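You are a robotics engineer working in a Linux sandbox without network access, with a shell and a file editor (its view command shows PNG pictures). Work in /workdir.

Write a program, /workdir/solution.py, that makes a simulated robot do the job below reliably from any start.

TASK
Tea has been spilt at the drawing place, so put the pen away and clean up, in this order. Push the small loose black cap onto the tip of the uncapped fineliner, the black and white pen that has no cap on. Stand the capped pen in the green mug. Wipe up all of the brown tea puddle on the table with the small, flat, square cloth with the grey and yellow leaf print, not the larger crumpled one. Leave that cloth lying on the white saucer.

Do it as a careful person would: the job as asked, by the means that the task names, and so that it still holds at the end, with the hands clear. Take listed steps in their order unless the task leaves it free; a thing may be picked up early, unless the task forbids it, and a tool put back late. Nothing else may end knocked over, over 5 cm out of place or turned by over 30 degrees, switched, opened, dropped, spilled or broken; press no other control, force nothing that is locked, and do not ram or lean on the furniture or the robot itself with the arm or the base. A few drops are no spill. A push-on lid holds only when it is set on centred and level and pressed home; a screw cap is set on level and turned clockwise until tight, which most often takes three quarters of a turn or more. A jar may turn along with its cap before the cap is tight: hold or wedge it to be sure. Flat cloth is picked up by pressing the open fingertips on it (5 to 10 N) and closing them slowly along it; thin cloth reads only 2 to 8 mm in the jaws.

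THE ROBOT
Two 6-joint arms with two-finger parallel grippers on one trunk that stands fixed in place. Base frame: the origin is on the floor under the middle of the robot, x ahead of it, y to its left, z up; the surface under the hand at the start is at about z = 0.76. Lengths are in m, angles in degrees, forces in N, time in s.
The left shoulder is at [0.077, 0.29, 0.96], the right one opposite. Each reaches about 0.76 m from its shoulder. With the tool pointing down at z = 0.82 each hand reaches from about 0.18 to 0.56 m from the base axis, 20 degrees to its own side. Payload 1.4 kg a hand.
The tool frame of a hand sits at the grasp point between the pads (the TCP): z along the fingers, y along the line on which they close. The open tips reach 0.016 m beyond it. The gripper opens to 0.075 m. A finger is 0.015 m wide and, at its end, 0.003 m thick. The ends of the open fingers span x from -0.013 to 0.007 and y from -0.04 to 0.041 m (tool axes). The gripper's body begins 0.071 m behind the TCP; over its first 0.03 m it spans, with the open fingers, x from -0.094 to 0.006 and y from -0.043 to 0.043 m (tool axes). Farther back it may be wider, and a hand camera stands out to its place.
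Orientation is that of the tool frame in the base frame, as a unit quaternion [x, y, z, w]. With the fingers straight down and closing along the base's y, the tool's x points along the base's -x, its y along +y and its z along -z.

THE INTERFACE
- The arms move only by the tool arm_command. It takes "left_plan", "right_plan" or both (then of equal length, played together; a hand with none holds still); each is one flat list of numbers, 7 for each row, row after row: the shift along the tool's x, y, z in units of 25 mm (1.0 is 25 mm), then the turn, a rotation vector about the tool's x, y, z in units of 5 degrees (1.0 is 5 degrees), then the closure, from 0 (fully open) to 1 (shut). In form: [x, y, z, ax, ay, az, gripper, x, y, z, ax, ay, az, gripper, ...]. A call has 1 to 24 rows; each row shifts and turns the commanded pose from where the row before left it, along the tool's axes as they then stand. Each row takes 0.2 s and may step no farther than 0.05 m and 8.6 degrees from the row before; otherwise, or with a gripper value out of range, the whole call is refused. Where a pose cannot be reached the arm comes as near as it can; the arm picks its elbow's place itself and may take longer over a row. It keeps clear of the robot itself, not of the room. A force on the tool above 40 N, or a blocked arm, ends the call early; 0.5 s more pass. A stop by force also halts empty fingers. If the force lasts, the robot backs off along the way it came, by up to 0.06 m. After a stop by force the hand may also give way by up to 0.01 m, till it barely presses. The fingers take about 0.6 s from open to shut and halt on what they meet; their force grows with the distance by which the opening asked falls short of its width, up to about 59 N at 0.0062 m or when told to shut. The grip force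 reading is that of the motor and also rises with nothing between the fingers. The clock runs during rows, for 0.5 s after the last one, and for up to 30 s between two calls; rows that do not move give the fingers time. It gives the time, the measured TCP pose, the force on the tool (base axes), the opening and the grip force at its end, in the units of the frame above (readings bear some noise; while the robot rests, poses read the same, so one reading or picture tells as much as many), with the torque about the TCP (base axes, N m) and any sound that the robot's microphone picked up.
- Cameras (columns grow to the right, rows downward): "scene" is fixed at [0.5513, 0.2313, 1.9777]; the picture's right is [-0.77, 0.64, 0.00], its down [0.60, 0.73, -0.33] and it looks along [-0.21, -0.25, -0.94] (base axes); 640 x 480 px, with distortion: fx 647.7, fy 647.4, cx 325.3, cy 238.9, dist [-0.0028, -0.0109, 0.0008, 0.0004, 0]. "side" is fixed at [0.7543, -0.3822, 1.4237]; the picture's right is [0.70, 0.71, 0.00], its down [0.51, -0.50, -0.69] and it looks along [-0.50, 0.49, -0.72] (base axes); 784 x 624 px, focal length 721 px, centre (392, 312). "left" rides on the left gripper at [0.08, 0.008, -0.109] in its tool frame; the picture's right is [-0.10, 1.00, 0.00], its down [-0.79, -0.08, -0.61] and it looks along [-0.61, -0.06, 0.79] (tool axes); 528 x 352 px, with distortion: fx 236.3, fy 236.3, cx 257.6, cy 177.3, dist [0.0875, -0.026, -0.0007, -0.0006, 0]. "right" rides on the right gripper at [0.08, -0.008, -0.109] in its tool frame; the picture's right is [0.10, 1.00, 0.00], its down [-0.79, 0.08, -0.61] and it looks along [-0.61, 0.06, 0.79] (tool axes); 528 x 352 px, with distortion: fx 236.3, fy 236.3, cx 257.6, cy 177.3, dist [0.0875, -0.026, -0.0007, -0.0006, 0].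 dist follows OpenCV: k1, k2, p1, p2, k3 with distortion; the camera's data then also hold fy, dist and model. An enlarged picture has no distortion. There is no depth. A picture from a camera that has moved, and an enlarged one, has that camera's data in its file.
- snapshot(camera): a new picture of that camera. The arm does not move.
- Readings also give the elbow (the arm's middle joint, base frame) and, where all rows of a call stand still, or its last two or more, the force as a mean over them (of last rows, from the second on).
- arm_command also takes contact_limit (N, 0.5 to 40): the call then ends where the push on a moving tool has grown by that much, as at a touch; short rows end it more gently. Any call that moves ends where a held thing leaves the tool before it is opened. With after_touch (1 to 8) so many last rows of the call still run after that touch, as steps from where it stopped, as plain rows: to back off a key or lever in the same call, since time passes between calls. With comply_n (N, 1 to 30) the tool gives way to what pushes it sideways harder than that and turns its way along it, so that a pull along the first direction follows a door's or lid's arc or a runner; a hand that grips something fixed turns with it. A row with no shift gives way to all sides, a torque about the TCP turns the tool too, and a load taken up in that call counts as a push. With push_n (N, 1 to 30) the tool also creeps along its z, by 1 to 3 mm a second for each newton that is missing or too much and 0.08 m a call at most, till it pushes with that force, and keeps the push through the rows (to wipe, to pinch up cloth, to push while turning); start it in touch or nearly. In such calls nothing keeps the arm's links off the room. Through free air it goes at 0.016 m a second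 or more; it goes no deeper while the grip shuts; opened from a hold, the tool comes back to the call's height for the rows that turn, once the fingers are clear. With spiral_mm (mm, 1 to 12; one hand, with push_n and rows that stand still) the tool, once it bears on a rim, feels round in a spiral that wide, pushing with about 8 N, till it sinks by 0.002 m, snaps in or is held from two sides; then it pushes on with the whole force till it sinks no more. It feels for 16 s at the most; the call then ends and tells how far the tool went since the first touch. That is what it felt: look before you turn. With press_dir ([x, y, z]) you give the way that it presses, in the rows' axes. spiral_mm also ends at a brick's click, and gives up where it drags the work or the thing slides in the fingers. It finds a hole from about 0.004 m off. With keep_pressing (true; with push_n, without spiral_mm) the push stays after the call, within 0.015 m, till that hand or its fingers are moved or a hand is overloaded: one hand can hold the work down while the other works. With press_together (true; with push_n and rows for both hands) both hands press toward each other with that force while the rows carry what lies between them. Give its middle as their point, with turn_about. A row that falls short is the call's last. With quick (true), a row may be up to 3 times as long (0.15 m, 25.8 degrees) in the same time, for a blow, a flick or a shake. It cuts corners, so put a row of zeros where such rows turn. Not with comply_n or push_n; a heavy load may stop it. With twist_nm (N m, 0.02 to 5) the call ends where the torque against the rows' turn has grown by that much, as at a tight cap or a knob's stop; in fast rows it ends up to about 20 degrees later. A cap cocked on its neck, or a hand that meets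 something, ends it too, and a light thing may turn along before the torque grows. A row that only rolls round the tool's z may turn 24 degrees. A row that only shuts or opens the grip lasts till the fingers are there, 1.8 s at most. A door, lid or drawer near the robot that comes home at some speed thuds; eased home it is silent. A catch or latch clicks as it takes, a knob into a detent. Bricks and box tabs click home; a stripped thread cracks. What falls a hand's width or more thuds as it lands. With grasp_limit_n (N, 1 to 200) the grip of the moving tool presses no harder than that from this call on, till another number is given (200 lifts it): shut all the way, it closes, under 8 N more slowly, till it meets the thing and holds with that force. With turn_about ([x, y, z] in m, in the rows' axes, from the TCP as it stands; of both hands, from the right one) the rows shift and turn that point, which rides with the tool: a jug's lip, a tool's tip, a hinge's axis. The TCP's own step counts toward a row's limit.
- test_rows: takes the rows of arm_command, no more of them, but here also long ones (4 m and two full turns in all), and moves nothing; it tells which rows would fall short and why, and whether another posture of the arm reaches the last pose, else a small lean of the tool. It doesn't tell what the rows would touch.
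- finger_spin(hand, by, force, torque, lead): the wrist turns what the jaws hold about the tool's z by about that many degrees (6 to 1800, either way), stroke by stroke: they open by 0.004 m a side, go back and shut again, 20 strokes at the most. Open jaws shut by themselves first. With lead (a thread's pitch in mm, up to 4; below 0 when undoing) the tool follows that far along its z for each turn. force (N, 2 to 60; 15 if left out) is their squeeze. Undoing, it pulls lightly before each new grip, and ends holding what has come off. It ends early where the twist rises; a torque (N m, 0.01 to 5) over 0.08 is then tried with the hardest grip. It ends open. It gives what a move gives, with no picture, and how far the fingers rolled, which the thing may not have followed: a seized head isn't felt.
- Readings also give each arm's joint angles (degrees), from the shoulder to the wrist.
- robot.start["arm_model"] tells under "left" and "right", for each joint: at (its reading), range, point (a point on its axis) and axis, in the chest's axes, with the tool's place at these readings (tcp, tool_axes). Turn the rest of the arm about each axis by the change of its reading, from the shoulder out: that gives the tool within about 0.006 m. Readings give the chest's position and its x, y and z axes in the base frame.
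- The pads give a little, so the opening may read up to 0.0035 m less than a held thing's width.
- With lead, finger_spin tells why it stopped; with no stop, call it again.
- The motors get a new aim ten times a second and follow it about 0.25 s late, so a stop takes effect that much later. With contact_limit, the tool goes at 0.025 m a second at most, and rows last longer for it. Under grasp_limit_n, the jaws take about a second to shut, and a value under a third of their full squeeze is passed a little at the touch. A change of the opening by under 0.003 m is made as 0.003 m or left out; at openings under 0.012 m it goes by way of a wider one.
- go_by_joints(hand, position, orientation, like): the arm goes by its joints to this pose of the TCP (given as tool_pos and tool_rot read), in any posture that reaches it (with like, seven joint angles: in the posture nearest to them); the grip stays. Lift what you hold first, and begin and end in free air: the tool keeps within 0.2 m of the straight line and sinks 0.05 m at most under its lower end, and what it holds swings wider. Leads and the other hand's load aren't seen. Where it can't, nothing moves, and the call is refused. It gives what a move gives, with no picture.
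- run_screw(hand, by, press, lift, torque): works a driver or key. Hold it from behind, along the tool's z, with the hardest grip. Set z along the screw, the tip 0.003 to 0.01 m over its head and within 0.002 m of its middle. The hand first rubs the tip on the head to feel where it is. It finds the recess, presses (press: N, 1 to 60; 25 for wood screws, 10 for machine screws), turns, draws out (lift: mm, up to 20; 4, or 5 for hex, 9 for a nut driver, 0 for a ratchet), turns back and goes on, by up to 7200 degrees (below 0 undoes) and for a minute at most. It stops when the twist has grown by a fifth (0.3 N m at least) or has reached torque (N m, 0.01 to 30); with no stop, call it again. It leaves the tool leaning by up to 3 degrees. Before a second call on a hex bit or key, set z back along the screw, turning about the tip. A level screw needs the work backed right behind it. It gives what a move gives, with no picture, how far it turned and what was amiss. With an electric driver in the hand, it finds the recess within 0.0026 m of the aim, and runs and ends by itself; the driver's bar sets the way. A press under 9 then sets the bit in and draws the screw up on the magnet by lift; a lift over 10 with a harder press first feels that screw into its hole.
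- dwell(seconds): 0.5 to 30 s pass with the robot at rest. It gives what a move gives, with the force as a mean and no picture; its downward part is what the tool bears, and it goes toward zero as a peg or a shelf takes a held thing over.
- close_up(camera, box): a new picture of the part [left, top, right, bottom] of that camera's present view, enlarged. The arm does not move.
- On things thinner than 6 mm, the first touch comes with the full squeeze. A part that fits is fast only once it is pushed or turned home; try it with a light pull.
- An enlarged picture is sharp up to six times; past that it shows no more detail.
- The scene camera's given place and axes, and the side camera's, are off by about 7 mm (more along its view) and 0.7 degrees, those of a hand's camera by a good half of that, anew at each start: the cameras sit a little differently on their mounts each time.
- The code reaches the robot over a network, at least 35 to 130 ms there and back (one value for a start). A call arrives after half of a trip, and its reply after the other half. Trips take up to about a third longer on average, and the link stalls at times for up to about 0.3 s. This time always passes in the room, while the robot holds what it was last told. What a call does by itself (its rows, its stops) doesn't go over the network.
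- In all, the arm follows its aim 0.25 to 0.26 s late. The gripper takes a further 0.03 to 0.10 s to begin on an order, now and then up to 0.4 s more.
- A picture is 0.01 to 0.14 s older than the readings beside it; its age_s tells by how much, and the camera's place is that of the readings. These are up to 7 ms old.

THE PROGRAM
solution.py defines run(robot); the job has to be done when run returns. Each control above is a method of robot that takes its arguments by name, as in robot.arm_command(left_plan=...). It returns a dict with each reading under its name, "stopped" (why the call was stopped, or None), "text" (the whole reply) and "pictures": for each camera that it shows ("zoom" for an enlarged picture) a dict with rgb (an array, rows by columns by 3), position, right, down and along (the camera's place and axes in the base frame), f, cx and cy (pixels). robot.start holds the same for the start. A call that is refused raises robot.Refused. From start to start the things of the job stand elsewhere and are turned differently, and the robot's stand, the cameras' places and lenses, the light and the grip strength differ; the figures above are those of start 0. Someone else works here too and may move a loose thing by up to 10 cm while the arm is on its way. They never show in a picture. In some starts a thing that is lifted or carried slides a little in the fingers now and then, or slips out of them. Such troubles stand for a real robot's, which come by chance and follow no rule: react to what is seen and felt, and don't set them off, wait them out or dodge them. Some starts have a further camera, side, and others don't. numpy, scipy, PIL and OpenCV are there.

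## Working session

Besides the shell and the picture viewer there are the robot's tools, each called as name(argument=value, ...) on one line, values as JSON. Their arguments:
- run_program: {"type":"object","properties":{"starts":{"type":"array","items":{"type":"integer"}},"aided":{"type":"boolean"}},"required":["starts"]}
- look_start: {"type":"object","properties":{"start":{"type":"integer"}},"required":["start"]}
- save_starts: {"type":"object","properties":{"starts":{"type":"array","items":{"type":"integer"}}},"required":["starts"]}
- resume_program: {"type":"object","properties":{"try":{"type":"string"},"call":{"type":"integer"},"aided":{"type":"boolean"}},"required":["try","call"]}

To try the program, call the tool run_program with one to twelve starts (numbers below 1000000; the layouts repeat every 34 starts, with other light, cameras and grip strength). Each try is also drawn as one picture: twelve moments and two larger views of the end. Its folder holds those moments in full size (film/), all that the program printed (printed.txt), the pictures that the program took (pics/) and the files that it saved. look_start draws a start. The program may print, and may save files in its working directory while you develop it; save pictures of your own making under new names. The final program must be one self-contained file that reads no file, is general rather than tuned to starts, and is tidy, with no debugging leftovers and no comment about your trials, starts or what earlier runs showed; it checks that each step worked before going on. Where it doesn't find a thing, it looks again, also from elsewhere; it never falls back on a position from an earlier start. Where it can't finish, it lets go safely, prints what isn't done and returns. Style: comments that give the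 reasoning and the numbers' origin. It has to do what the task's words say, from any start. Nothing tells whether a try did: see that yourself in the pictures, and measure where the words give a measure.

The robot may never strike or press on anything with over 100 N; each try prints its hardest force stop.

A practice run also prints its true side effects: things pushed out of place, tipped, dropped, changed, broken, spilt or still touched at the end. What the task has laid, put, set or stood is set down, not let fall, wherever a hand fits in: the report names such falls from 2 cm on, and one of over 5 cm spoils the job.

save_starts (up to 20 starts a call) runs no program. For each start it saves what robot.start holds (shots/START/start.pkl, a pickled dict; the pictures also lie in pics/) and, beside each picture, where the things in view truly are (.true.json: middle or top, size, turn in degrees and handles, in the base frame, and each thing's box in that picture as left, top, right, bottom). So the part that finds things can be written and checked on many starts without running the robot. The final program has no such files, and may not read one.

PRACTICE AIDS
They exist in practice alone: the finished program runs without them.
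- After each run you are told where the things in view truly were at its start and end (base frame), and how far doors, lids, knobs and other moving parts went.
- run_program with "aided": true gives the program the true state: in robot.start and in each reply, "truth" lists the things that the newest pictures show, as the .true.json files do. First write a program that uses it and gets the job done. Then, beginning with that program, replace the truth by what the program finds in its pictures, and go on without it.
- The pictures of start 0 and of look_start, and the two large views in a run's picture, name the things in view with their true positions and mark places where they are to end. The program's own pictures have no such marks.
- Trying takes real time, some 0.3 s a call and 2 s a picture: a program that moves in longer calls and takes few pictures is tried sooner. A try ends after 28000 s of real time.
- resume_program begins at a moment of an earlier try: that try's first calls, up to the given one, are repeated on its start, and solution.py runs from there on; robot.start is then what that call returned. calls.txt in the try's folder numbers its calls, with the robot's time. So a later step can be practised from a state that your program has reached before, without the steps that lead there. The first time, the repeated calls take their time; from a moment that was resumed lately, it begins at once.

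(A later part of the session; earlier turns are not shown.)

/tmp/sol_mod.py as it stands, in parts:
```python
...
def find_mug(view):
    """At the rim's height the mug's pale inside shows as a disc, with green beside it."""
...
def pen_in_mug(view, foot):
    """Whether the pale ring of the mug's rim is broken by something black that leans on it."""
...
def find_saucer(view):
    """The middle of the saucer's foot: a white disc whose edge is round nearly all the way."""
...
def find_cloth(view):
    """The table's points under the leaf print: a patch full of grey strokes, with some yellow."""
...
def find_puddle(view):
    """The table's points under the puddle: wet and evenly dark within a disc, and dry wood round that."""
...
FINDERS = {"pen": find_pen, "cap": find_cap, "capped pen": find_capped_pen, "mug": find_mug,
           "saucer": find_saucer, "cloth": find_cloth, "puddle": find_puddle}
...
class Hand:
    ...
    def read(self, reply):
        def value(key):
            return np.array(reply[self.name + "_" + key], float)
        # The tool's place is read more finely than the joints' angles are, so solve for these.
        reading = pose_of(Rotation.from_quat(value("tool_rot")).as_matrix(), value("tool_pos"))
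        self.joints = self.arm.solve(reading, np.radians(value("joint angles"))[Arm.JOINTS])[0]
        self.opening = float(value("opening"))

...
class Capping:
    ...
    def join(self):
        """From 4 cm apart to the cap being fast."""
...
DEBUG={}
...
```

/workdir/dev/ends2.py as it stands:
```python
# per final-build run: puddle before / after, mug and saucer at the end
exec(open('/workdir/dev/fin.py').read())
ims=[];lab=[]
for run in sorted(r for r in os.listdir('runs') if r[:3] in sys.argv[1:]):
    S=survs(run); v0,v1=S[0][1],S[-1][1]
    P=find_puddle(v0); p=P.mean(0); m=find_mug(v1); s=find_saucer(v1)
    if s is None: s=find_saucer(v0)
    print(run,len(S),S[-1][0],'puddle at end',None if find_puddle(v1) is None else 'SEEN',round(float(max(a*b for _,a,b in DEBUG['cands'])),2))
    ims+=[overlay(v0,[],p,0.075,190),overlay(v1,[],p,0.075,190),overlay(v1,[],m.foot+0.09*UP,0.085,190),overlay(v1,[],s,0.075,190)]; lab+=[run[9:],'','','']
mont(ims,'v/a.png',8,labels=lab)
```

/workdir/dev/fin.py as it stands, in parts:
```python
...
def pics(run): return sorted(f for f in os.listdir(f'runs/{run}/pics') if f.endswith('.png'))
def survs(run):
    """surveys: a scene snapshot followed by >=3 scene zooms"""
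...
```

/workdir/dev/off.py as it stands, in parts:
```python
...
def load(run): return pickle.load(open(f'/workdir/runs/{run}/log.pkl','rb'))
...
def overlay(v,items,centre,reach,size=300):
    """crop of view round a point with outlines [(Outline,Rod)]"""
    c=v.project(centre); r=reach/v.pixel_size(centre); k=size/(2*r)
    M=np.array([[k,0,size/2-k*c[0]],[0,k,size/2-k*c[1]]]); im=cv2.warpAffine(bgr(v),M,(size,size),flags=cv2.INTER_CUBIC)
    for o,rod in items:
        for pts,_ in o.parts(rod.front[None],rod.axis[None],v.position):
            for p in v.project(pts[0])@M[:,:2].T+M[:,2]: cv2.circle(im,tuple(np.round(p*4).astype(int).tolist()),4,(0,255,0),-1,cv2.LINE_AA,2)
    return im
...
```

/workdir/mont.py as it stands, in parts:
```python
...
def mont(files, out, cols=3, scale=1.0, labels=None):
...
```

View /workdir/v/a.png

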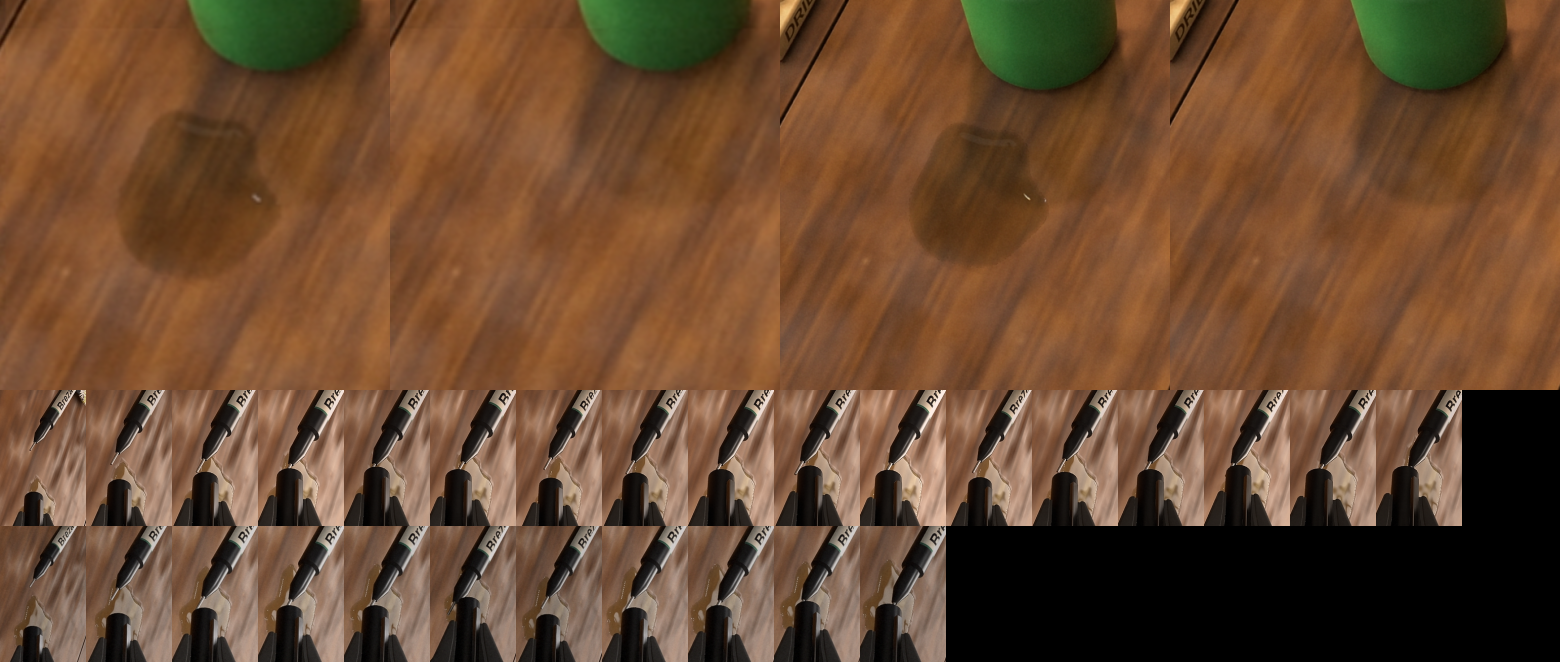

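run_program(starts=[340005,510011,680015,170016,850020,34021,238023,442024,714028,918033], aided=false)

```text
start 340005: the program ran to its end; ended at 264 s after 154 calls; force stops 0; side effects: none; picture: runs/029_start340005/film.png
truly, at the start (base frame, m): 0.5 mm fineliner pen middle [0.416, 0.084, 0.765], turned -99.0 degrees; mug top [0.504, -0.253, 0.767], turned 109.0 degrees; leaf print cloth middle [0.442, 0.163, 0.763], its own corners [[0.397, 0.215, 0.762], [0.392, 0.205, 0.766], [0.488, 0.206, 0.766], [0.493, 0.204, 0.762]], 55% lying open; saucer middle [0.343, -0.222, 0.769], turned 88.0 degrees; pressed seed head middle [0.344, 0.395, 0.773], turned -90.0 degrees; pressed dandelion middle [0.398, 0.407, 0.773], turned -90.0 degrees; pressed rock rose middle [0.323, 0.306, 0.773], turned -90.0 degrees; mobile phone middle [0.397, 0.503, 0.764], turned -89.0 degrees; pressed dandelion leaf middle [0.371, 0.335, 0.773], turned -90.0 degrees; blotting board middle [0.404, 0.338, 0.772], turned -90.0 degrees; flower press board middle [0.396, 0.331, 0.766], turned -91.0 degrees; pressed cranesbill middle [0.343, 0.276, 0.773], turned -90.0 degrees; pressed daisy middle [0.473, 0.384, 0.774], turned -90.0 degrees; 0.3 mm fineliner pen middle [0.415, 0.59, 0.765], turned -101.0 degrees; magnifying glass middle [0.45, 0.558, 0.764], turned -5.0 degrees; pen cap middle [0.339, 0.0, 0.779], turned -90.0 degrees
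truly, at the end (base frame, m): 0.5 mm fineliner pen middle [0.495, -0.265, 0.823], turned -48.0 degrees; mug top [0.504, -0.253, 0.767], turned 109.0 degrees; leaf print cloth middle [0.344, -0.224, 0.782], its own corners [[0.357, -0.193, 0.767], [0.333, -0.172, 0.776], [0.385, -0.236, 0.774], [0.38, -0.248, 0.775]], 22% lying open; saucer middle [0.343, -0.222, 0.769], turned 88.0 degrees; pressed seed head middle [0.344, 0.395, 0.773], turned -90.0 degrees; mobile phone middle [0.397, 0.503, 0.764], turned -89.0 degrees; pressed dandelion middle [0.398, 0.407, 0.773], turned -90.0 degrees; 0.3 mm fineliner pen middle [0.415, 0.59, 0.765], turned -101.0 degrees; pressed rock rose middle [0.323, 0.306, 0.773], turned -90.0 degrees; magnifying glass middle [0.4, -0.429, 0.764], turned -90.0 degrees; pressed dandelion leaf middle [0.371, 0.335, 0.773], turned -90.0 degrees; magnifying glass middle [0.45, 0.558, 0.764], turned -5.0 degrees; blotting board middle [0.404, 0.338, 0.772], turned -90.0 degrees; flower press board middle [0.396, 0.331, 0.766], turned -91.0 degrees; pencil middle [0.441, 0.595, 0.764], turned 79.0 degrees; pressed cranesbill middle [0.343, 0.276, 0.773], turned -90.0 degrees
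truly, parts that move: phone side button slides from 0 (shut) to 1 (open) mm: -0 at the start, -0 to -0 on the way, -0 at the end; ink pad lid turns from 0 (shut) to 170 (open) degrees: -0 at the start, -0 to -0 on the way, -0 at the end
Not done: nothing

start 510011: the program ran to its end; ended at 305 s after 190 calls; force stops 0; side effects: none; picture: runs/029_start510011/film.png
truly, at the start (base frame, m): 0.5 mm fineliner pen middle [0.416, 0.034, 0.765], turned -99.0 degrees; mug top [0.479, -0.3, 0.767], turned -65.0 degrees; leaf print cloth middle [0.442, 0.113, 0.763], its own corners [[0.397, 0.165, 0.762], [0.392, 0.155, 0.766], [0.488, 0.156, 0.766], [0.493, 0.154, 0.762]], 55% lying open; saucer middle [0.321, -0.204, 0.769], turned -121.0 degrees; mug middle [0.486, -0.316, 0.807], turned -65.0 degrees; pen cap middle [0.339, -0.05, 0.779], turned -90.0 degrees; pressed seed head middle [0.344, 0.345, 0.773], turned -90.0 degrees; pressed dandelion middle [0.398, 0.357, 0.773], turned -90.0 degrees; mobile phone middle [0.397, 0.453, 0.764], turned -89.0 degrees; pressed dandelion leaf middle [0.371, 0.285, 0.773], turned -90.0 degrees; pressed rock rose middle [0.323, 0.256, 0.773], turned -90.0 degrees; blotting board middle [0.404, 0.288, 0.772], turned -90.0 degrees; 0.3 mm fineliner pen middle [0.415, 0.54, 0.765], turned -101.0 degrees; magnifying glass middle [0.45, 0.508, 0.764], turned -5.0 degrees; flower press board middle [0.396, 0.281, 0.766], turned -91.0 degrees; pressed daisy middle [0.473, 0.334, 0.774], turned -90.0 degrees
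truly, at the end (base frame, m): 0.5 mm fineliner pen middle [0.474, -0.308, 0.821], turned -39.0 degrees; mug top [0.479, -0.3, 0.767], turned -65.0 degrees; leaf print cloth middle [0.32, -0.203, 0.776], its own corners [[0.315, -0.164, 0.772], [0.314, -0.165, 0.784], [0.375, -0.195, 0.778], [0.367, -0.182, 0.777]], 28% lying open; saucer middle [0.321, -0.204, 0.769], turned -121.0 degrees; magnifying glass middle [0.4, -0.479, 0.764], turned -90.0 degrees; mobile phone middle [0.397, 0.453, 0.764], turned -89.0 degrees; pressed seed head middle [0.344, 0.345, 0.773], turned -90.0 degrees; pen cap middle [0.455, -0.33, 0.869], turned -63.0 degrees; pressed dandelion middle [0.398, 0.357, 0.773], turned -90.0 degrees; pressed rock rose middle [0.323, 0.256, 0.773], turned -90.0 degrees; pressed dandelion leaf middle [0.371, 0.285, 0.773], turned -90.0 degrees; pencil middle [0.489, -0.65, 0.764], turned -90.0 degrees; blotting board middle [0.404, 0.288, 0.772], turned -90.0 degrees; mug middle [0.486, -0.316, 0.807], turned -65.0 degrees; flower press board middle [0.396, 0.281, 0.766], turned -91.0 degrees; pressed daisy middle [0.473, 0.334, 0.774], turned -90.0 degrees
truly, parts that move: ink pad lid turns from 0 (shut) to 170 (open) degrees: -0 at the start, -0 to -0 on the way, -0 at the end
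Not done: nothing

start 680015: the program ran to its end; ended at 275 s after 152 calls; force stops 0; side effects: none; picture: runs/029_start680015/film.png
truly, at the start (base frame, m): 0.5 mm fineliner pen middle [0.366, 0.134, 0.765], turned -99.0 degrees; mug top [0.458, -0.233, 0.767], turned 95.0 degrees; leaf print cloth middle [0.392, 0.213, 0.763], its own corners [[0.347, 0.265, 0.762], [0.342, 0.255, 0.766], [0.438, 0.256, 0.766], [0.443, 0.254, 0.762]], 55% lying open; saucer middle [0.317, -0.129, 0.769], turned -176.0 degrees; pen cap middle [0.289, 0.05, 0.779], turned -90.0 degrees; round glass cup middle [0.507, 0.264, 0.794], turned -48.0 degrees; pressed cranesbill middle [0.293, 0.326, 0.773], turned -90.0 degrees; lemongrass bunch middle [0.542, 0.199, 0.875], turned -90.0 degrees; pressed flowering sprig middle [0.393, 0.338, 0.773], turned -90.0 degrees; lemongrass vase middle [0.572, 0.172, 0.796], turned -90.0 degrees; pressed rock rose middle [0.273, 0.356, 0.773], turned -90.0 degrees; flower press board middle [0.346, 0.381, 0.766], turned -91.0 degrees; pressed dandelion leaf middle [0.321, 0.385, 0.773], turned -90.0 degrees; blotting board middle [0.354, 0.388, 0.772], turned -90.0 degrees; rose petal middle [0.6, 0.217, 0.763], turned 80.0 degrees; teapot plunger middle [0.622, 0.329, 0.882], slid to -0.0 (shut 0.0, open 0.045)
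truly, at the end (base frame, m): 0.5 mm fineliner pen middle [0.452, -0.247, 0.823], turned -113.0 degrees; mug top [0.458, -0.233, 0.767], turned 95.0 degrees; leaf print cloth middle [0.317, -0.13, 0.782], its own corners [[0.321, -0.106, 0.77], [0.32, -0.08, 0.779], [0.356, -0.145, 0.775], [0.355, -0.153, 0.774]], 21% lying open; saucer middle [0.317, -0.129, 0.769], turned -176.0 degrees; pressed seed head middle [0.294, 0.445, 0.773], turned -90.0 degrees; pressed dandelion middle [0.348, 0.457, 0.773], turned -90.0 degrees; pressed rock rose middle [0.273, 0.356, 0.773], turned -90.0 degrees; mobile phone middle [0.347, 0.553, 0.764], turned -89.0 degrees; pressed dandelion leaf middle [0.321, 0.385, 0.773], turned -90.0 degrees; blotting board middle [0.354, 0.388, 0.772], turned -90.0 degrees; flower press board middle [0.346, 0.381, 0.766], turned -91.0 degrees; pressed cranesbill middle [0.293, 0.326, 0.773], turned -90.0 degrees; 0.3 mm fineliner pen middle [0.365, 0.64, 0.765], turned -101.0 degrees; pressed daisy middle [0.423, 0.434, 0.774], turned -90.0 degrees; magnifying glass middle [0.4, 0.608, 0.764], turned -5.0 degrees; pencil middle [0.439, -0.55, 0.764], turned -90.0 degrees
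truly, parts that move: teapot plunger slides from 0 (shut) to 45 (open) mm: -0 at the start, -0 to -0 on the way, -0 at the end; ink pad lid turns from 0 (shut) to 170 (open) degrees: -0 at the start, -0 to -0 on the way, -0 at the end
Not done: nothing

start 170016: the program ran to its end; ended at 382 s after 277 calls; force stops 0; side effects: none; picture: runs/029_start170016/film.png
truly, at the start (base frame, m): 0.5 mm fineliner pen middle [0.466, 0.084, 0.765], turned -99.0 degrees; mug top [0.535, -0.193, 0.767], turned -96.0 degrees; leaf print cloth middle [0.492, 0.163, 0.763], its own corners [[0.447, 0.215, 0.762], [0.442, 0.205, 0.766], [0.538, 0.206, 0.766], [0.543, 0.204, 0.762]], 55% lying open; saucer middle [0.375, -0.12, 0.769], turned 169.0 degrees; pen cap middle [0.389, 0.0, 0.779], turned -90.0 degrees; pressed cranesbill middle [0.393, 0.276, 0.773], turned -90.0 degrees; pressed rock rose middle [0.373, 0.306, 0.773], turned -90.0 degrees; mug middle [0.533, -0.211, 0.807], turned -96.0 degrees; pressed dandelion leaf middle [0.421, 0.335, 0.773], turned -90.0 degrees; flower press board middle [0.446, 0.331, 0.766], turned -91.0 degrees; pressed flowering sprig middle [0.493, 0.288, 0.773], turned -90.0 degrees; blotting board middle [0.454, 0.338, 0.772], turned -90.0 degrees; pressed seed head middle [0.394, 0.395, 0.773], turned -90.0 degrees; magnifying glass middle [0.45, -0.429, 0.764], turned -90.0 degrees; round glass cup middle [0.607, 0.214, 0.794], turned -48.0 degrees; pressed dandelion middle [0.448, 0.407, 0.773], turned -90.0 degrees
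truly, at the end (base frame, m): 0.5 mm fineliner pen middle [0.526, -0.204, 0.823], turned -93.0 degrees; mug top [0.535, -0.193, 0.767], turned -96.0 degrees; leaf print cloth middle [0.377, -0.122, 0.779], its own corners [[0.382, -0.089, 0.767], [0.386, -0.078, 0.773], [0.421, -0.132, 0.775], [0.421, -0.138, 0.776]], 25% lying open; saucer middle [0.375, -0.12, 0.769], turned 169.0 degrees; pressed seed head middle [0.394, 0.395, 0.773], turned -90.0 degrees; mobile phone middle [0.447, 0.503, 0.764], turned -89.0 degrees; pressed dandelion middle [0.448, 0.407, 0.773], turned -90.0 degrees; 0.3 mm fineliner pen middle [0.465, 0.59, 0.765], turned -101.0 degrees; pressed rock rose middle [0.373, 0.306, 0.773], turned -90.0 degrees; magnifying glass middle [0.45, -0.429, 0.764], turned -90.0 degrees; magnifying glass middle [0.5, 0.558, 0.764], turned -5.0 degrees; pressed dandelion leaf middle [0.421, 0.335, 0.773], turned -90.0 degrees; blotting board middle [0.454, 0.338, 0.772], turned -90.0 degrees; flower press board middle [0.446, 0.331, 0.766], turned -91.0 degrees; pencil middle [0.491, 0.595, 0.764], turned 79.0 degrees; pressed cranesbill middle [0.393, 0.276, 0.773], turned -90.0 degrees
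truly, parts that move: phone side button slides from 0 (shut) to 1 (open) mm: -0 at the start, -0 to -0 on the way, -0 at the end; ink pad lid turns from 0 (shut) to 170 (open) degrees: -0 at the start, -0 to -0 on the way, -0 at the end
While capping the pen, the cap did not go on.
Not done: nothing

start 850020: the program ran to its end; ended at 248 s after 145 calls; force stops 0; side effects: none; picture: runs/029_start850020/film.png
truly, at the start (base frame, m): 0.5 mm fineliner pen middle [0.466, 0.134, 0.765], turned -99.0 degrees; mug top [0.522, -0.183, 0.767], turned -9.0 degrees; leaf print cloth middle [0.492, 0.213, 0.763], its own corners [[0.447, 0.265, 0.762], [0.442, 0.255, 0.766], [0.538, 0.256, 0.766], [0.543, 0.254, 0.762]], 55% lying open; saucer middle [0.363, -0.079, 0.769], turned -1.0 degrees; pen cap middle [0.389, 0.05, 0.779], turned -90.0 degrees; mug middle [0.54, -0.186, 0.807], turned -9.0 degrees; pressed cranesbill middle [0.393, 0.326, 0.773], turned -90.0 degrees; pressed rock rose middle [0.373, 0.356, 0.773], turned -90.0 degrees; pressed flowering sprig middle [0.493, 0.338, 0.773], turned -90.0 degrees; pressed dandelion leaf middle [0.421, 0.385, 0.773], turned -90.0 degrees; flower press board middle [0.446, 0.381, 0.766], turned -91.0 degrees; magnifying glass middle [0.45, -0.379, 0.764], turned -90.0 degrees; blotting board middle [0.454, 0.388, 0.772], turned -90.0 degrees; round glass cup middle [0.607, 0.264, 0.794], turned -48.0 degrees; pressed seed head middle [0.394, 0.445, 0.773], turned -90.0 degrees; lemongrass bunch middle [0.642, 0.199, 0.875], turned -90.0 degrees
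truly, at the end (base frame, m): 0.5 mm fineliner pen middle [0.518, -0.196, 0.823], turned -63.0 degrees; mug top [0.522, -0.183, 0.767], turned -9.0 degrees; leaf print cloth middle [0.364, -0.079, 0.781], its own corners [[0.366, -0.046, 0.769], [0.36, -0.031, 0.775], [0.406, -0.085, 0.776], [0.405, -0.086, 0.772]], 24% lying open; saucer middle [0.363, -0.079, 0.769], turned -1.0 degrees; pressed seed head middle [0.394, 0.445, 0.773], turned -90.0 degrees; pressed rock rose middle [0.373, 0.356, 0.773], turned -90.0 degrees; pressed dandelion middle [0.447, 0.457, 0.773], turned -90.0 degrees; mobile phone middle [0.447, 0.553, 0.764], turned -89.0 degrees; pressed dandelion leaf middle [0.421, 0.385, 0.773], turned -90.0 degrees; 0.3 mm fineliner pen middle [0.465, 0.64, 0.765], turned -101.0 degrees; pressed cranesbill middle [0.393, 0.326, 0.773], turned -90.0 degrees; blotting board middle [0.454, 0.388, 0.772], turned -90.0 degrees; magnifying glass middle [0.45, -0.379, 0.764], turned -90.0 degrees; flower press board middle [0.446, 0.381, 0.766], turned -91.0 degrees; magnifying glass middle [0.5, 0.608, 0.764], turned -5.0 degrees; pencil middle [0.491, 0.646, 0.764], turned 79.0 degrees
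truly, parts that move: phone side button slides from 0 (shut) to 1 (open) mm: -0 at the start, -0 to -0 on the way, -0 at the end; ink pad lid turns from 0 (shut) to 170 (open) degrees: -0 at the start, -0 to -0 on the way, -0 at the end
Not done: nothing

start 34021: the program ran to its end; ended at 247 s after 133 calls; force stops 0; side effects: none; picture: runs/029_start34021/film.png
truly, at the start (base frame, m): 0.5 mm fineliner pen middle [0.416, 0.134, 0.765], turned -99.0 degrees; mug top [0.483, -0.159, 0.767], turned -91.0 degrees; leaf print cloth middle [0.442, 0.213, 0.763], its own corners [[0.397, 0.265, 0.762], [0.392, 0.255, 0.766], [0.488, 0.256, 0.766], [0.493, 0.254, 0.762]], 55% lying open; saucer middle [0.307, -0.062, 0.769], turned 80.0 degrees; pressed cranesbill middle [0.343, 0.326, 0.773], turned -90.0 degrees; pen cap middle [0.339, 0.05, 0.779], turned -90.0 degrees; mug middle [0.483, -0.177, 0.807], turned -91.0 degrees; pressed rock rose middle [0.323, 0.356, 0.773], turned -90.0 degrees; pressed flowering sprig middle [0.443, 0.338, 0.773], turned -90.0 degrees; round glass cup middle [0.557, 0.264, 0.794], turned -48.0 degrees; pressed dandelion leaf middle [0.371, 0.385, 0.773], turned -90.0 degrees; flower press board middle [0.396, 0.381, 0.766], turned -91.0 degrees; blotting board middle [0.404, 0.388, 0.772], turned -90.0 degrees; lemongrass bunch middle [0.592, 0.199, 0.875], turned -90.0 degrees; pressed seed head middle [0.344, 0.445, 0.773], turned -90.0 degrees; lemongrass vase middle [0.622, 0.172, 0.796], turned -90.0 degrees
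truly, at the end (base frame, m): 0.5 mm fineliner pen middle [0.477, -0.172, 0.823], turned -109.0 degrees; mug top [0.483, -0.159, 0.767], turned -91.0 degrees; leaf print cloth middle [0.311, -0.065, 0.782], its own corners [[0.316, -0.052, 0.767], [0.31, -0.024, 0.771], [0.353, -0.077, 0.776], [0.348, -0.072, 0.772]], 22% lying open; saucer middle [0.307, -0.062, 0.769], turned 80.0 degrees; pressed seed head middle [0.344, 0.445, 0.773], turned -90.0 degrees; pressed rock rose middle [0.323, 0.356, 0.773], turned -90.0 degrees; pressed dandelion middle [0.398, 0.457, 0.773], turned -90.0 degrees; mobile phone middle [0.397, 0.553, 0.764], turned -89.0 degrees; pressed dandelion leaf middle [0.371, 0.385, 0.773], turned -90.0 degrees; magnifying glass middle [0.4, -0.379, 0.764], turned -90.0 degrees; blotting board middle [0.404, 0.388, 0.772], turned -90.0 degrees; flower press board middle [0.396, 0.381, 0.766], turned -91.0 degrees; 0.3 mm fineliner pen middle [0.415, 0.64, 0.765], turned -101.0 degrees; pressed cranesbill middle [0.343, 0.326, 0.773], turned -90.0 degrees; magnifying glass middle [0.45, 0.608, 0.764], turned -5.0 degrees; pencil middle [0.489, -0.55, 0.764], turned -90.0 degrees
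truly, parts that move: phone side button slides from 0 (shut) to 1 (open) mm: -0 at the start, -0 to -0 on the way, -0 at the end; ink pad lid turns from 0 (shut) to 170 (open) degrees: -0 at the start, -0 to -0 on the way, -0 at the end
Not done: nothing

start 238023: the program ran to its end; ended at 256 s after 153 calls; force stops 0; side effects: none; picture: runs/029_start238023/film.png
truly, at the start (base frame, m): 0.5 mm fineliner pen middle [0.466, 0.034, 0.765], turned -99.0 degrees; leaf print cloth middle [0.492, 0.113, 0.763], its own corners [[0.447, 0.165, 0.762], [0.442, 0.155, 0.766], [0.538, 0.156, 0.766], [0.543, 0.154, 0.762]], 55% lying open; saucer middle [0.389, -0.254, 0.769], turned -38.0 degrees; pressed seed head middle [0.394, 0.345, 0.773], turned -90.0 degrees; pen cap middle [0.389, -0.05, 0.779], turned -90.0 degrees; mobile phone middle [0.447, 0.453, 0.764], turned -89.0 degrees; pressed dandelion middle [0.448, 0.357, 0.773], turned -90.0 degrees; mug middle [0.561, -0.251, 0.807], turned -80.0 degrees; pressed rock rose middle [0.373, 0.256, 0.773], turned -90.0 degrees; pressed dandelion leaf middle [0.421, 0.285, 0.773], turned -90.0 degrees; 0.3 mm fineliner pen middle [0.465, 0.54, 0.765], turned -101.0 degrees; blotting board middle [0.454, 0.288, 0.772], turned -90.0 degrees; flower press board middle [0.446, 0.281, 0.766], turned -91.0 degrees; magnifying glass middle [0.5, 0.508, 0.764], turned -5.0 degrees; pressed cranesbill middle [0.393, 0.226, 0.773], turned -90.0 degrees; pencil middle [0.491, 0.545, 0.764], turned 79.0 degrees
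truly, at the end (base frame, m): 0.5 mm fineliner pen middle [0.547, -0.244, 0.824], turned -37.0 degrees; leaf print cloth middle [0.384, -0.251, 0.778], its own corners [[0.349, -0.247, 0.772], [0.363, -0.226, 0.771], [0.431, -0.218, 0.779], [0.42, -0.245, 0.767]], 29% lying open; saucer middle [0.389, -0.254, 0.769], turned -38.0 degrees; magnifying glass middle [0.45, -0.479, 0.764], turned -90.0 degrees; pressed seed head middle [0.394, 0.345, 0.773], turned -90.0 degrees; pressed dandelion middle [0.448, 0.357, 0.773], turned -90.0 degrees; pressed rock rose middle [0.373, 0.256, 0.773], turned -90.0 degrees; pressed dandelion leaf middle [0.421, 0.285, 0.773], turned -90.0 degrees; blotting board middle [0.454, 0.288, 0.772], turned -90.0 degrees; flower press board middle [0.446, 0.281, 0.766], turned -91.0 degrees; pencil middle [0.539, -0.65, 0.764], turned -90.0 degrees; pen cap middle [0.532, -0.263, 0.875], turned -62.0 degrees; pressed cranesbill middle [0.393, 0.226, 0.773], turned -90.0 degrees; pressed daisy middle [0.523, 0.333, 0.774], turned -90.0 degrees
truly, parts that move: ink pad lid turns from 0 (shut) to 170 (open) degrees: -0 at the start, -0 to -0 on the way, -0 at the end
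Not done: nothing

start 442024: the program ran to its end; ended at 270 s after 169 calls; force stops 0; side effects: none; picture: runs/029_start442024/film.png
truly, at the start (base frame, m): 0.5 mm fineliner pen middle [0.416, 0.084, 0.765], turned -99.0 degrees; mug top [0.509, -0.298, 0.767], turned -178.0 degrees; leaf print cloth middle [0.442, 0.163, 0.763], its own corners [[0.397, 0.215, 0.762], [0.392, 0.205, 0.766], [0.488, 0.206, 0.766], [0.493, 0.204, 0.762]], 55% lying open; saucer middle [0.317, -0.245, 0.769], turned -33.0 degrees; pressed seed head middle [0.344, 0.395, 0.773], turned -90.0 degrees; pressed dandelion middle [0.397, 0.407, 0.773], turned -90.0 degrees; pressed rock rose middle [0.323, 0.306, 0.773], turned -90.0 degrees; mobile phone middle [0.397, 0.503, 0.764], turned -89.0 degrees; pressed dandelion leaf middle [0.371, 0.335, 0.773], turned -90.0 degrees; blotting board middle [0.404, 0.338, 0.772], turned -90.0 degrees; mug middle [0.491, -0.299, 0.807], turned -178.0 degrees; flower press board middle [0.396, 0.331, 0.766], turned -91.0 degrees; pressed cranesbill middle [0.343, 0.276, 0.773], turned -90.0 degrees; pressed daisy middle [0.473, 0.384, 0.774], turned -90.0 degrees; pen cap middle [0.339, 0.0, 0.779], turned -90.0 degrees; 0.3 mm fineliner pen middle [0.415, 0.59, 0.765], turned -101.0 degrees
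truly, at the end (base frame, m): 0.5 mm fineliner pen middle [0.499, -0.31, 0.824], turned -129.0 degrees; mug top [0.509, -0.298, 0.767], turned -178.0 degrees; leaf print cloth middle [0.31, -0.246, 0.779], its own corners [[0.307, -0.211, 0.767], [0.3, -0.209, 0.774], [0.355, -0.212, 0.776], [0.355, -0.224, 0.773]], 25% lying open; saucer middle [0.317, -0.245, 0.769], turned -33.0 degrees; pressed seed head middle [0.344, 0.395, 0.773], turned -90.0 degrees; mobile phone middle [0.397, 0.503, 0.764], turned -89.0 degrees; pressed dandelion middle [0.397, 0.407, 0.773], turned -90.0 degrees; pressed rock rose middle [0.323, 0.306, 0.773], turned -90.0 degrees; magnifying glass middle [0.4, -0.429, 0.764], turned -90.0 degrees; pressed dandelion leaf middle [0.371, 0.335, 0.773], turned -90.0 degrees; blotting board middle [0.404, 0.338, 0.772], turned -90.0 degrees; flower press board middle [0.396, 0.331, 0.766], turned -91.0 degrees; pressed cranesbill middle [0.343, 0.276, 0.773], turned -90.0 degrees; pencil middle [0.489, -0.6, 0.764], turned -90.0 degrees; pressed daisy middle [0.473, 0.384, 0.774], turned -90.0 degrees; pen cap middle [0.485, -0.33, 0.874], turned -63.0 degrees
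truly, parts that move: ink pad lid turns from 0 (shut) to 170 (open) degrees: -0 at the start, -0 to -0 on the way, -0 at the end
Not done: nothing

start 714028: the program ran to its end; ended at 302 s after 177 calls; force stops 0; side effects: none; picture: runs/029_start714028/film.png
truly, at the start (base frame, m): 0.5 mm fineliner pen middle [0.466, 0.084, 0.765], turned -99.0 degrees; leaf print cloth middle [0.492, 0.163, 0.763], its own corners [[0.447, 0.215, 0.762], [0.442, 0.205, 0.766], [0.538, 0.206, 0.766], [0.543, 0.204, 0.762]], 55% lying open; saucer middle [0.386, -0.288, 0.769], turned 19.0 degrees; pressed seed head middle [0.394, 0.395, 0.773], turned -90.0 degrees; pressed rock rose middle [0.373, 0.306, 0.773], turned -90.0 degrees; pressed dandelion middle [0.447, 0.407, 0.773], turned -90.0 degrees; mobile phone middle [0.447, 0.503, 0.764], turned -89.0 degrees; mug middle [0.549, -0.185, 0.807], turned -91.0 degrees; pressed dandelion leaf middle [0.421, 0.335, 0.773], turned -90.0 degrees; blotting board middle [0.454, 0.338, 0.772], turned -90.0 degrees; pen cap middle [0.389, 0.0, 0.779], turned -90.0 degrees; flower press board middle [0.446, 0.331, 0.766], turned -91.0 degrees; pressed cranesbill middle [0.393, 0.276, 0.773], turned -90.0 degrees; 0.3 mm fineliner pen middle [0.465, 0.59, 0.765], turned -101.0 degrees; magnifying glass middle [0.45, -0.429, 0.764], turned -90.0 degrees; magnifying glass middle [0.5, 0.558, 0.764], turned -5.0 degrees
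truly, at the end (base frame, m): 0.5 mm fineliner pen middle [0.542, -0.179, 0.823], turned -29.0 degrees; mug top [0.549, -0.167, 0.767], turned -91.0 degrees; leaf print cloth middle [0.379, -0.286, 0.778], its own corners [[0.397, -0.275, 0.766], [0.371, -0.256, 0.768], [0.438, -0.291, 0.777], [0.423, -0.286, 0.766]], 28% lying open; saucer middle [0.386, -0.288, 0.769], turned 19.0 degrees; pressed seed head middle [0.394, 0.395, 0.773], turned -90.0 degrees; mobile phone middle [0.447, 0.503, 0.764], turned -89.0 degrees; magnifying glass middle [0.45, -0.429, 0.764], turned -90.0 degrees; 0.3 mm fineliner pen middle [0.465, 0.59, 0.765], turned -101.0 degrees; pressed dandelion middle [0.447, 0.407, 0.773], turned -90.0 degrees; pressed rock rose middle [0.373, 0.306, 0.773], turned -90.0 degrees; magnifying glass middle [0.5, 0.558, 0.764], turned -5.0 degrees; pressed dandelion leaf middle [0.421, 0.335, 0.773], turned -90.0 degrees; pencil middle [0.491, 0.596, 0.764], turned 79.0 degrees; blotting board middle [0.454, 0.338, 0.772], turned -90.0 degrees; flower press board middle [0.446, 0.331, 0.766], turned -91.0 degrees; pressed cranesbill middle [0.393, 0.276, 0.773], turned -90.0 degrees
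truly, parts that move: ink pad lid turns from 0 (shut) to 170 (open) degrees: -0 at the start, -0 to -0 on the way, -0 at the end; teapot plunger slides from 0 (shut) to 45 (open) mm: -0 at the start, -0 to -0 on the way, -0 at the end
While wiping up the tea, the puddle is nowhere to be seen.
Not done: nothing

start 918033: the program ran to its end; ended at 249 s after 136 calls; force stops 0; side effects: none; picture: runs/029_start918033/film.png
truly, at the start (base frame, m): 0.5 mm fineliner pen middle [0.416, 0.134, 0.765], turned -99.0 degrees; mug top [0.5, -0.15, 0.767], turned -90.0 degrees; leaf print cloth middle [0.442, 0.213, 0.763], its own corners [[0.397, 0.265, 0.762], [0.392, 0.255, 0.766], [0.488, 0.256, 0.766], [0.493, 0.254, 0.762]], 55% lying open; saucer middle [0.363, -0.17, 0.769], turned -23.0 degrees; pen cap middle [0.339, 0.05, 0.779], turned -90.0 degrees; mug middle [0.5, -0.168, 0.807], turned -90.0 degrees; pressed cranesbill middle [0.343, 0.326, 0.773], turned -90.0 degrees; pressed rock rose middle [0.323, 0.356, 0.773], turned -90.0 degrees; magnifying glass middle [0.4, -0.379, 0.764], turned -90.0 degrees; pressed flowering sprig middle [0.443, 0.338, 0.773], turned -90.0 degrees; round glass cup middle [0.557, 0.264, 0.794], turned -48.0 degrees; pressed dandelion leaf middle [0.371, 0.385, 0.773], turned -90.0 degrees; flower press board middle [0.396, 0.381, 0.766], turned -91.0 degrees; blotting board middle [0.404, 0.388, 0.772], turned -90.0 degrees; lemongrass bunch middle [0.592, 0.199, 0.875], turned -90.0 degrees; rubber stamp middle [0.62, -0.07, 0.799], turned -90.0 degrees
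truly, at the end (base frame, m): 0.5 mm fineliner pen middle [0.494, -0.163, 0.823], turned -66.0 degrees; mug top [0.5, -0.15, 0.767], turned -90.0 degrees; leaf print cloth middle [0.363, -0.174, 0.782], its own corners [[0.367, -0.151, 0.767], [0.367, -0.125, 0.778], [0.401, -0.196, 0.78], [0.403, -0.199, 0.776]], 23% lying open; saucer middle [0.363, -0.17, 0.769], turned -23.0 degrees; pressed seed head middle [0.344, 0.445, 0.773], turned -90.0 degrees; pressed dandelion middle [0.398, 0.457, 0.773], turned -90.0 degrees; mobile phone middle [0.397, 0.553, 0.764], turned -89.0 degrees; pressed rock rose middle [0.323, 0.356, 0.773], turned -90.0 degrees; pressed dandelion leaf middle [0.371, 0.385, 0.773], turned -90.0 degrees; blotting board middle [0.404, 0.388, 0.772], turned -90.0 degrees; 0.3 mm fineliner pen middle [0.415, 0.64, 0.765], turned -101.0 degrees; flower press board middle [0.396, 0.381, 0.766], turned -91.0 degrees; magnifying glass middle [0.4, -0.379, 0.764], turned -90.0 degrees; pressed cranesbill middle [0.343, 0.326, 0.773], turned -90.0 degrees; magnifying glass middle [0.45, 0.608, 0.764], turned -5.0 degrees; pencil middle [0.489, -0.55, 0.764], turned -90.0 degrees
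truly, parts that move: phone side button slides from 0 (shut) to 1 (open) mm: -0 at the start, -0 to -0 on the way, -0 at the end; ink pad lid turns from 0 (shut) to 170 (open) degrees: -0 at the start, -0 to -0 on the way, -0 at the end
Not done: nothing
```

```bash
cd /workdir && cat > dev/t43.py <<'EOF'
exec(open('/workdir/dev/fin.py').read())
run='029_start714028'; print(' '.join(f[:-4] for f in pics(run)))
S=survs(run); ims=[];lab=[]
for f,v in S:
    P=find_puddle(v); print(f,None if P is None else (P.mean(0).round(3),len(P)),[(c[0].round(3),round(c[1],2),round(float(c[2]),2)) for c in DEBUG['cands']])
    ims.append(overlay(v,[],np.array([0.528,-0.05,0.76]),0.12,300)); lab.append(f)
mont(ims,'v/a.png',5,labels=lab)
EOF
python3 dev/t43.py
```

```text
000_left 000_right 000_scene 000_side 004_scene 005_zoom 006_zoom 007_zoom 008_zoom 011_left 012_scene 014_left 025_right 026_scene 028_right 041_right 042_scene 044_left 047_zoom 048_zoom 055_zoom 056_zoom 063_zoom 064_zoom 071_zoom 072_zoom 076_zoom 077_zoom 079_zoom 080_zoom 098_right 099_scene 107_right 108_scene 114_zoom 115_scene 116_zoom 117_zoom 118_zoom 119_zoom 121_left 124_left 129_right 131_right 135_scene 136_zoom 137_zoom 138_zoom 139_zoom 143_right 144_scene 152_right 153_scene 161_zoom 164_right 165_scene 176_zoom 178_right 179_scene 191_zoom 193_right 194_scene 196_right 197_scene 202_scene 203_zoom 204_zoom 205_zoom 206_zoom 207_zoom
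004_scene.png None [(array([ 0.534, -0.06 ]), 0.82, 0.53), (array([ 0.284, -0.416]), 0.57, 0.22), (array([ 0.282, -0.112]), 0.39, 0.26)]
115_scene.png None [(array([ 0.533, -0.061]), 0.81, 0.54), (array([ 0.284, -0.413]), 0.56, 0.21), (array([ 0.283, -0.006]), 0.39, 0.21)]
135_scene.png (array([ 0.535, -0.059,  0.76 ]), 4263) [(array([ 0.533, -0.06 ]), 0.82, 0.55), (array([ 0.284, -0.415]), 0.56, 0.18), (array([ 0.282, -0.092]), 0.39, 0.23)]
202_scene.png None [(array([ 0.284, -0.413]), 0.56, 0.19), (array([ 0.282, -0.108]), 0.39, 0.3), (array([ 0.282, -0.361]), 0.39, 0.18)]
```

View /workdir/v/a.png

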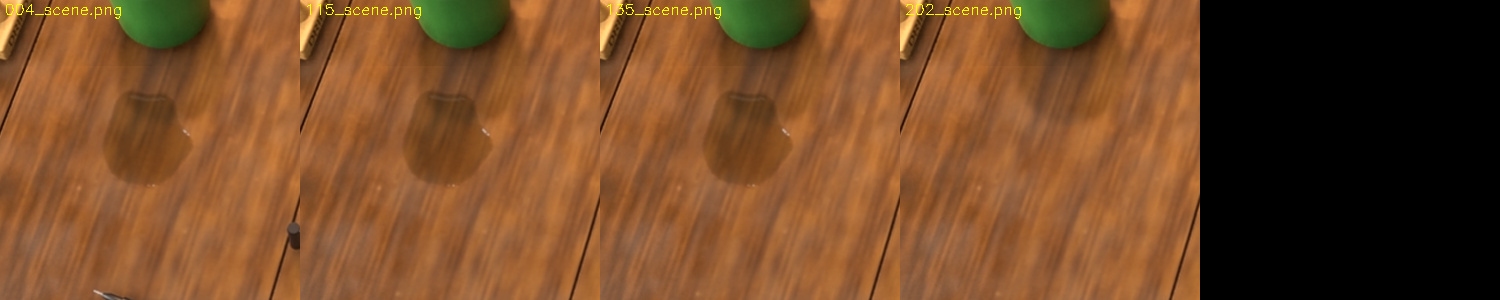

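```bash
cd /workdir && cat > dev/t44.py <<'EOF'
exec(open('/workdir/dev/fin.py').read())
part=int(sys.argv[1]); out=[]
runs=sorted(r for r in os.listdir('runs') if r[:3] in('023','025','026','027','028','029'))
for run in runs[part::2]:
    try: S=survs(run)
    except Exception as e: print(run,e); continue
    row=[]
    for f,v in (S[0],S[-1]):
        find_puddle(v); row.append(sorted([(round(float(a*b),2),round(float(a),2),round(float(b),2)) for _,a,b in DEBUG['cands']])[::-1])
    out.append((run,row))
pickle.dump(out,open(f'/tmp/pud{part}.pkl','wb'))
EOF
(timeout 550 python3 dev/t44.py 0 & timeout 550 python3 dev/t44.py 1; wait); python3 - <<'EOF'
import pickle
o=sum((pickle.load(open(f'/tmp/pud{k}.pkl','rb')) for k in(0,1)),[])
print(len(o))
print('true lowest',sorted((r[0][0],n[4:]) for n,r in o)[:10])
print('second at start',sorted(((r[0][1],n[4:]) for n,r in o),reverse=True)[:6])
print('best at end',sorted(((r[1][0],n[4:]) for n,r in o),reverse=True)[:6])
EOF
```

```text
70
true lowest [((0.44, 0.82, 0.53), 'start714028'), ((0.55, 0.92, 0.6), 'start439485'), ((0.64, 0.98, 0.65), 'start683554'), ((0.66, 0.95, 0.7), 'start350'), ((0.67, 1.05, 0.64), 'start323'), ((0.69, 0.95, 0.73), 'start219'), ((0.7, 0.95, 0.73), 'start351'), ((0.72, 1.0, 0.72), 'start61816'), ((0.74, 0.99, 0.74), 'start91122'), ((0.74, 1.01, 0.73), 'start159176')]
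second at start [((0.41, 0.75, 0.54), 'start348'), ((0.32, 0.68, 0.47), 'start347'), ((0.3, 0.6, 0.49), 'start211'), ((0.25, 0.55, 0.46), 'start210'), ((0.25, 0.5, 0.51), 'start371'), ((0.24, 0.55, 0.45), 'start994744')]
best at end [((0.36, 0.7, 0.52), 'start348'), ((0.31, 0.65, 0.47), 'start347'), ((0.25, 0.53, 0.47), 'start371'), ((0.22, 0.54, 0.4), 'start211'), ((0.21, 0.5, 0.43), 'start994473'), ((0.2, 0.46, 0.44), 'start130815')]
```

```bash
cd /workdir && cat > dev/t45.py <<'EOF'
exec(open('/workdir/dev/fin.py').read())
ims=[];lab=[]
for run in sorted(r for r in os.listdir('runs') if r[:3] in sys.argv[1:]):
    F=pics(run)
    for i,f in enumerate(F[:-3]):
        if f.endswith('left.png') and int(f[:3])>30 and F[i+1].endswith('zoom.png') and F[i+2].endswith('zoom.png'):
            j=next(k for k in range(i+1,len(F)) if not F[k].endswith('zoom.png')); n=(j-i-1)//2
            a=cv2.imread(f'runs/{run}/pics/{F[i+5]}'); b=cv2.imread(f'runs/{run}/pics/{F[i+6]}')
            h,w=a.shape[:2]; H,W=b.shape[:2]
            ims.append((n,run[9:],np.hstack([cv2.resize(a[30:h-30,w//2-90:w//2+90],(80,130),interpolation=cv2.INTER_AREA),cv2.resize(b[H//2-170:H//2+170,W//2-170:W//2+170],(130,130),interpolation=cv2.INTER_AREA)])))
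ims.sort(key=lambda x:-x[0])
mont([x[2] for x in ims],'v/a.png',7,labels=['%d %s'%x[:2] for x in ims])
EOF
python3 dev/t45.py 027 028 029
```

```text
(no output)
```

View /workdir/v/a.png

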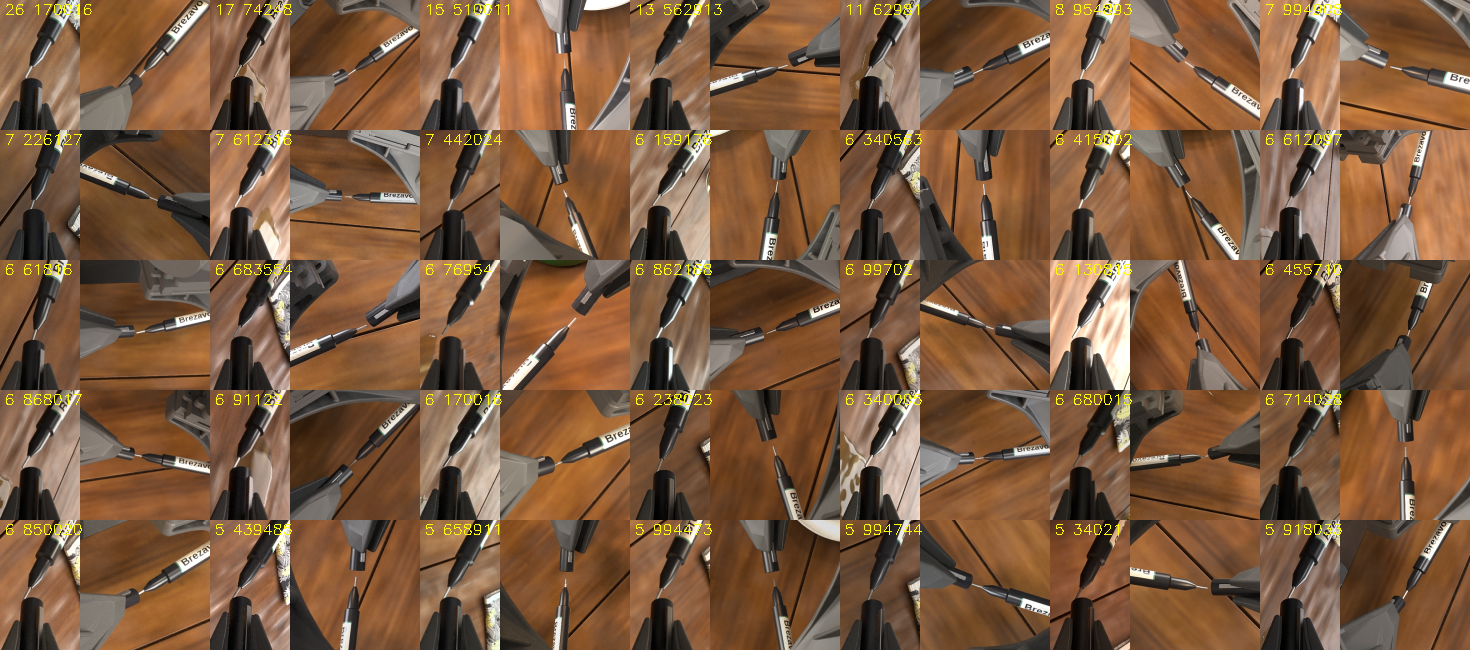

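```bash
cd /workdir && cat > dev/t46.py <<'EOF'
exec(open('/workdir/dev/fin.py').read())
part=int(sys.argv[1]); out=[]
runs=sorted(r for r in os.listdir('runs') if r[:3] in('025','026','027','028','029'))
for run in runs[part::2]:
    S=survs(run); v=S[0][1]; DEBUG['cloths']=[]; DEBUG['caps']=[]
    P={n:FINDERS[n](v) for n in('pen','cap','mug','saucer','cloth')}
    d=dict(run=run[9:],pen=DEBUG['pen'],penfit=DEBUG['ways'],mug=DEBUG['mug'],saucer=DEBUG['saucer'])
    c=sorted([c[0] for c in DEBUG['caps']]+[-1])[::-1]; d['cap'],d['-cap2']=c[0],-c[1]
    c=sorted([c[1] for c in DEBUG['cloths']]+[0])[::-1]; d['cloth'],d['-cloth2']=c[0],-c[1]
    v=S[-1][1]; DEBUG['cloths']=[]; find_cloth(v); d['cloth end']=max([c[1] for c in DEBUG['cloths']]+[0])
    m=find_mug(v); d['mug end']=DEBUG['mug']; find_saucer(v); d['saucer end']=DEBUG['saucer']
    if m is not None: pen_in_mug(v,m.foot); d['-in mug']=-DEBUG['in mug']
    out.append(d)
pickle.dump(out,open(f'/tmp/fi{part}.pkl','wb'))
EOF
(timeout 560 python3 dev/t46.py 0 & timeout 560 python3 dev/t46.py 1; wait); python3 - <<'EOF'
import pickle
o=sum((pickle.load(open(f'/tmp/fi{k}.pkl','rb')) for k in(0,1)),[])
print(len(o))
for k in list(o[0])[1:]: print(k,[(round(float(d[k]),2),d['run']) for d in sorted((d for d in o if k in d),key=lambda d:d[k])[:5]])
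EOF
```

```text
58
pen [(0.82, '76954'), (0.88, '212'), (0.92, '680015'), (0.93, '658911'), (0.93, '349')]
penfit [(0.41, '76954'), (0.5, '212'), (0.5, '612097'), (0.51, '349'), (0.51, '34021')]
mug [(0.38, '612097'), (0.43, '351'), (0.51, '349'), (0.52, '862168'), (0.52, '74248')]
saucer [(0.89, '34021'), (0.94, '994744'), (0.94, '862168'), (0.94, '850020'), (0.95, '226127')]
cap [(0.25, '159176'), (0.27, '226127'), (0.3, '683554'), (0.33, '217'), (0.35, '76954')]
-cap2 [(-0.1, '371'), (-0.09, '714028'), (-0.05, '415002'), (-0.05, '238023'), (-0.04, '351')]
cloth [(2037.0, '99702'), (2071.0, '213'), (2183.0, '442024'), (2208.0, '994473'), (2229.0, '130815')]
-cloth2 [(-303.0, '362'), (-302.0, '680015'), (-297.0, '159176'), (-282.0, '216'), (-228.0, '349')]
cloth end [(647.0, '351'), (1156.0, '680015'), (1199.0, '850020'), (1267.0, '99702'), (1273.0, '76954')]
mug end [(0.34, '351'), (0.36, '612097'), (0.37, '212'), (0.4, '349'), (0.41, '74248')]
saucer end [(0.68, '351'), (0.72, '34021'), (0.77, '76954'), (0.79, '350'), (0.8, '683554')]
-in mug [(-0.92, '219'), (-0.89, '216'), (-0.4, '658911'), (-0.36, '994473'), (-0.35, '510011')]
```

```bash
cd /workdir && python3 dev/ends2.py 029 | cut -c1-80
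```

```text
029_start170016 2 307_scene.png puddle at end None 0.08
029_start238023 2 173_scene.png puddle at end None 0.15
029_start340005 2 174_scene.png puddle at end None 0.13
029_start34021 2 155_scene.png puddle at end None 0.05
029_start442024 2 191_scene.png puddle at end None 0.14
029_start510011 2 213_scene.png puddle at end None 0.08
029_start680015 2 173_scene.png puddle at end None 0.02Traceback (most recent call last):
  File "/workdir/dev/ends2.py", line 6, in <module>
    P=find_puddle(v0); p=P.mean(0); m=find_mug(v1); s=find_saucer(v1)
                         ^^^^^^
AttributeError: 'NoneType' object has no attribute 'mean'
```

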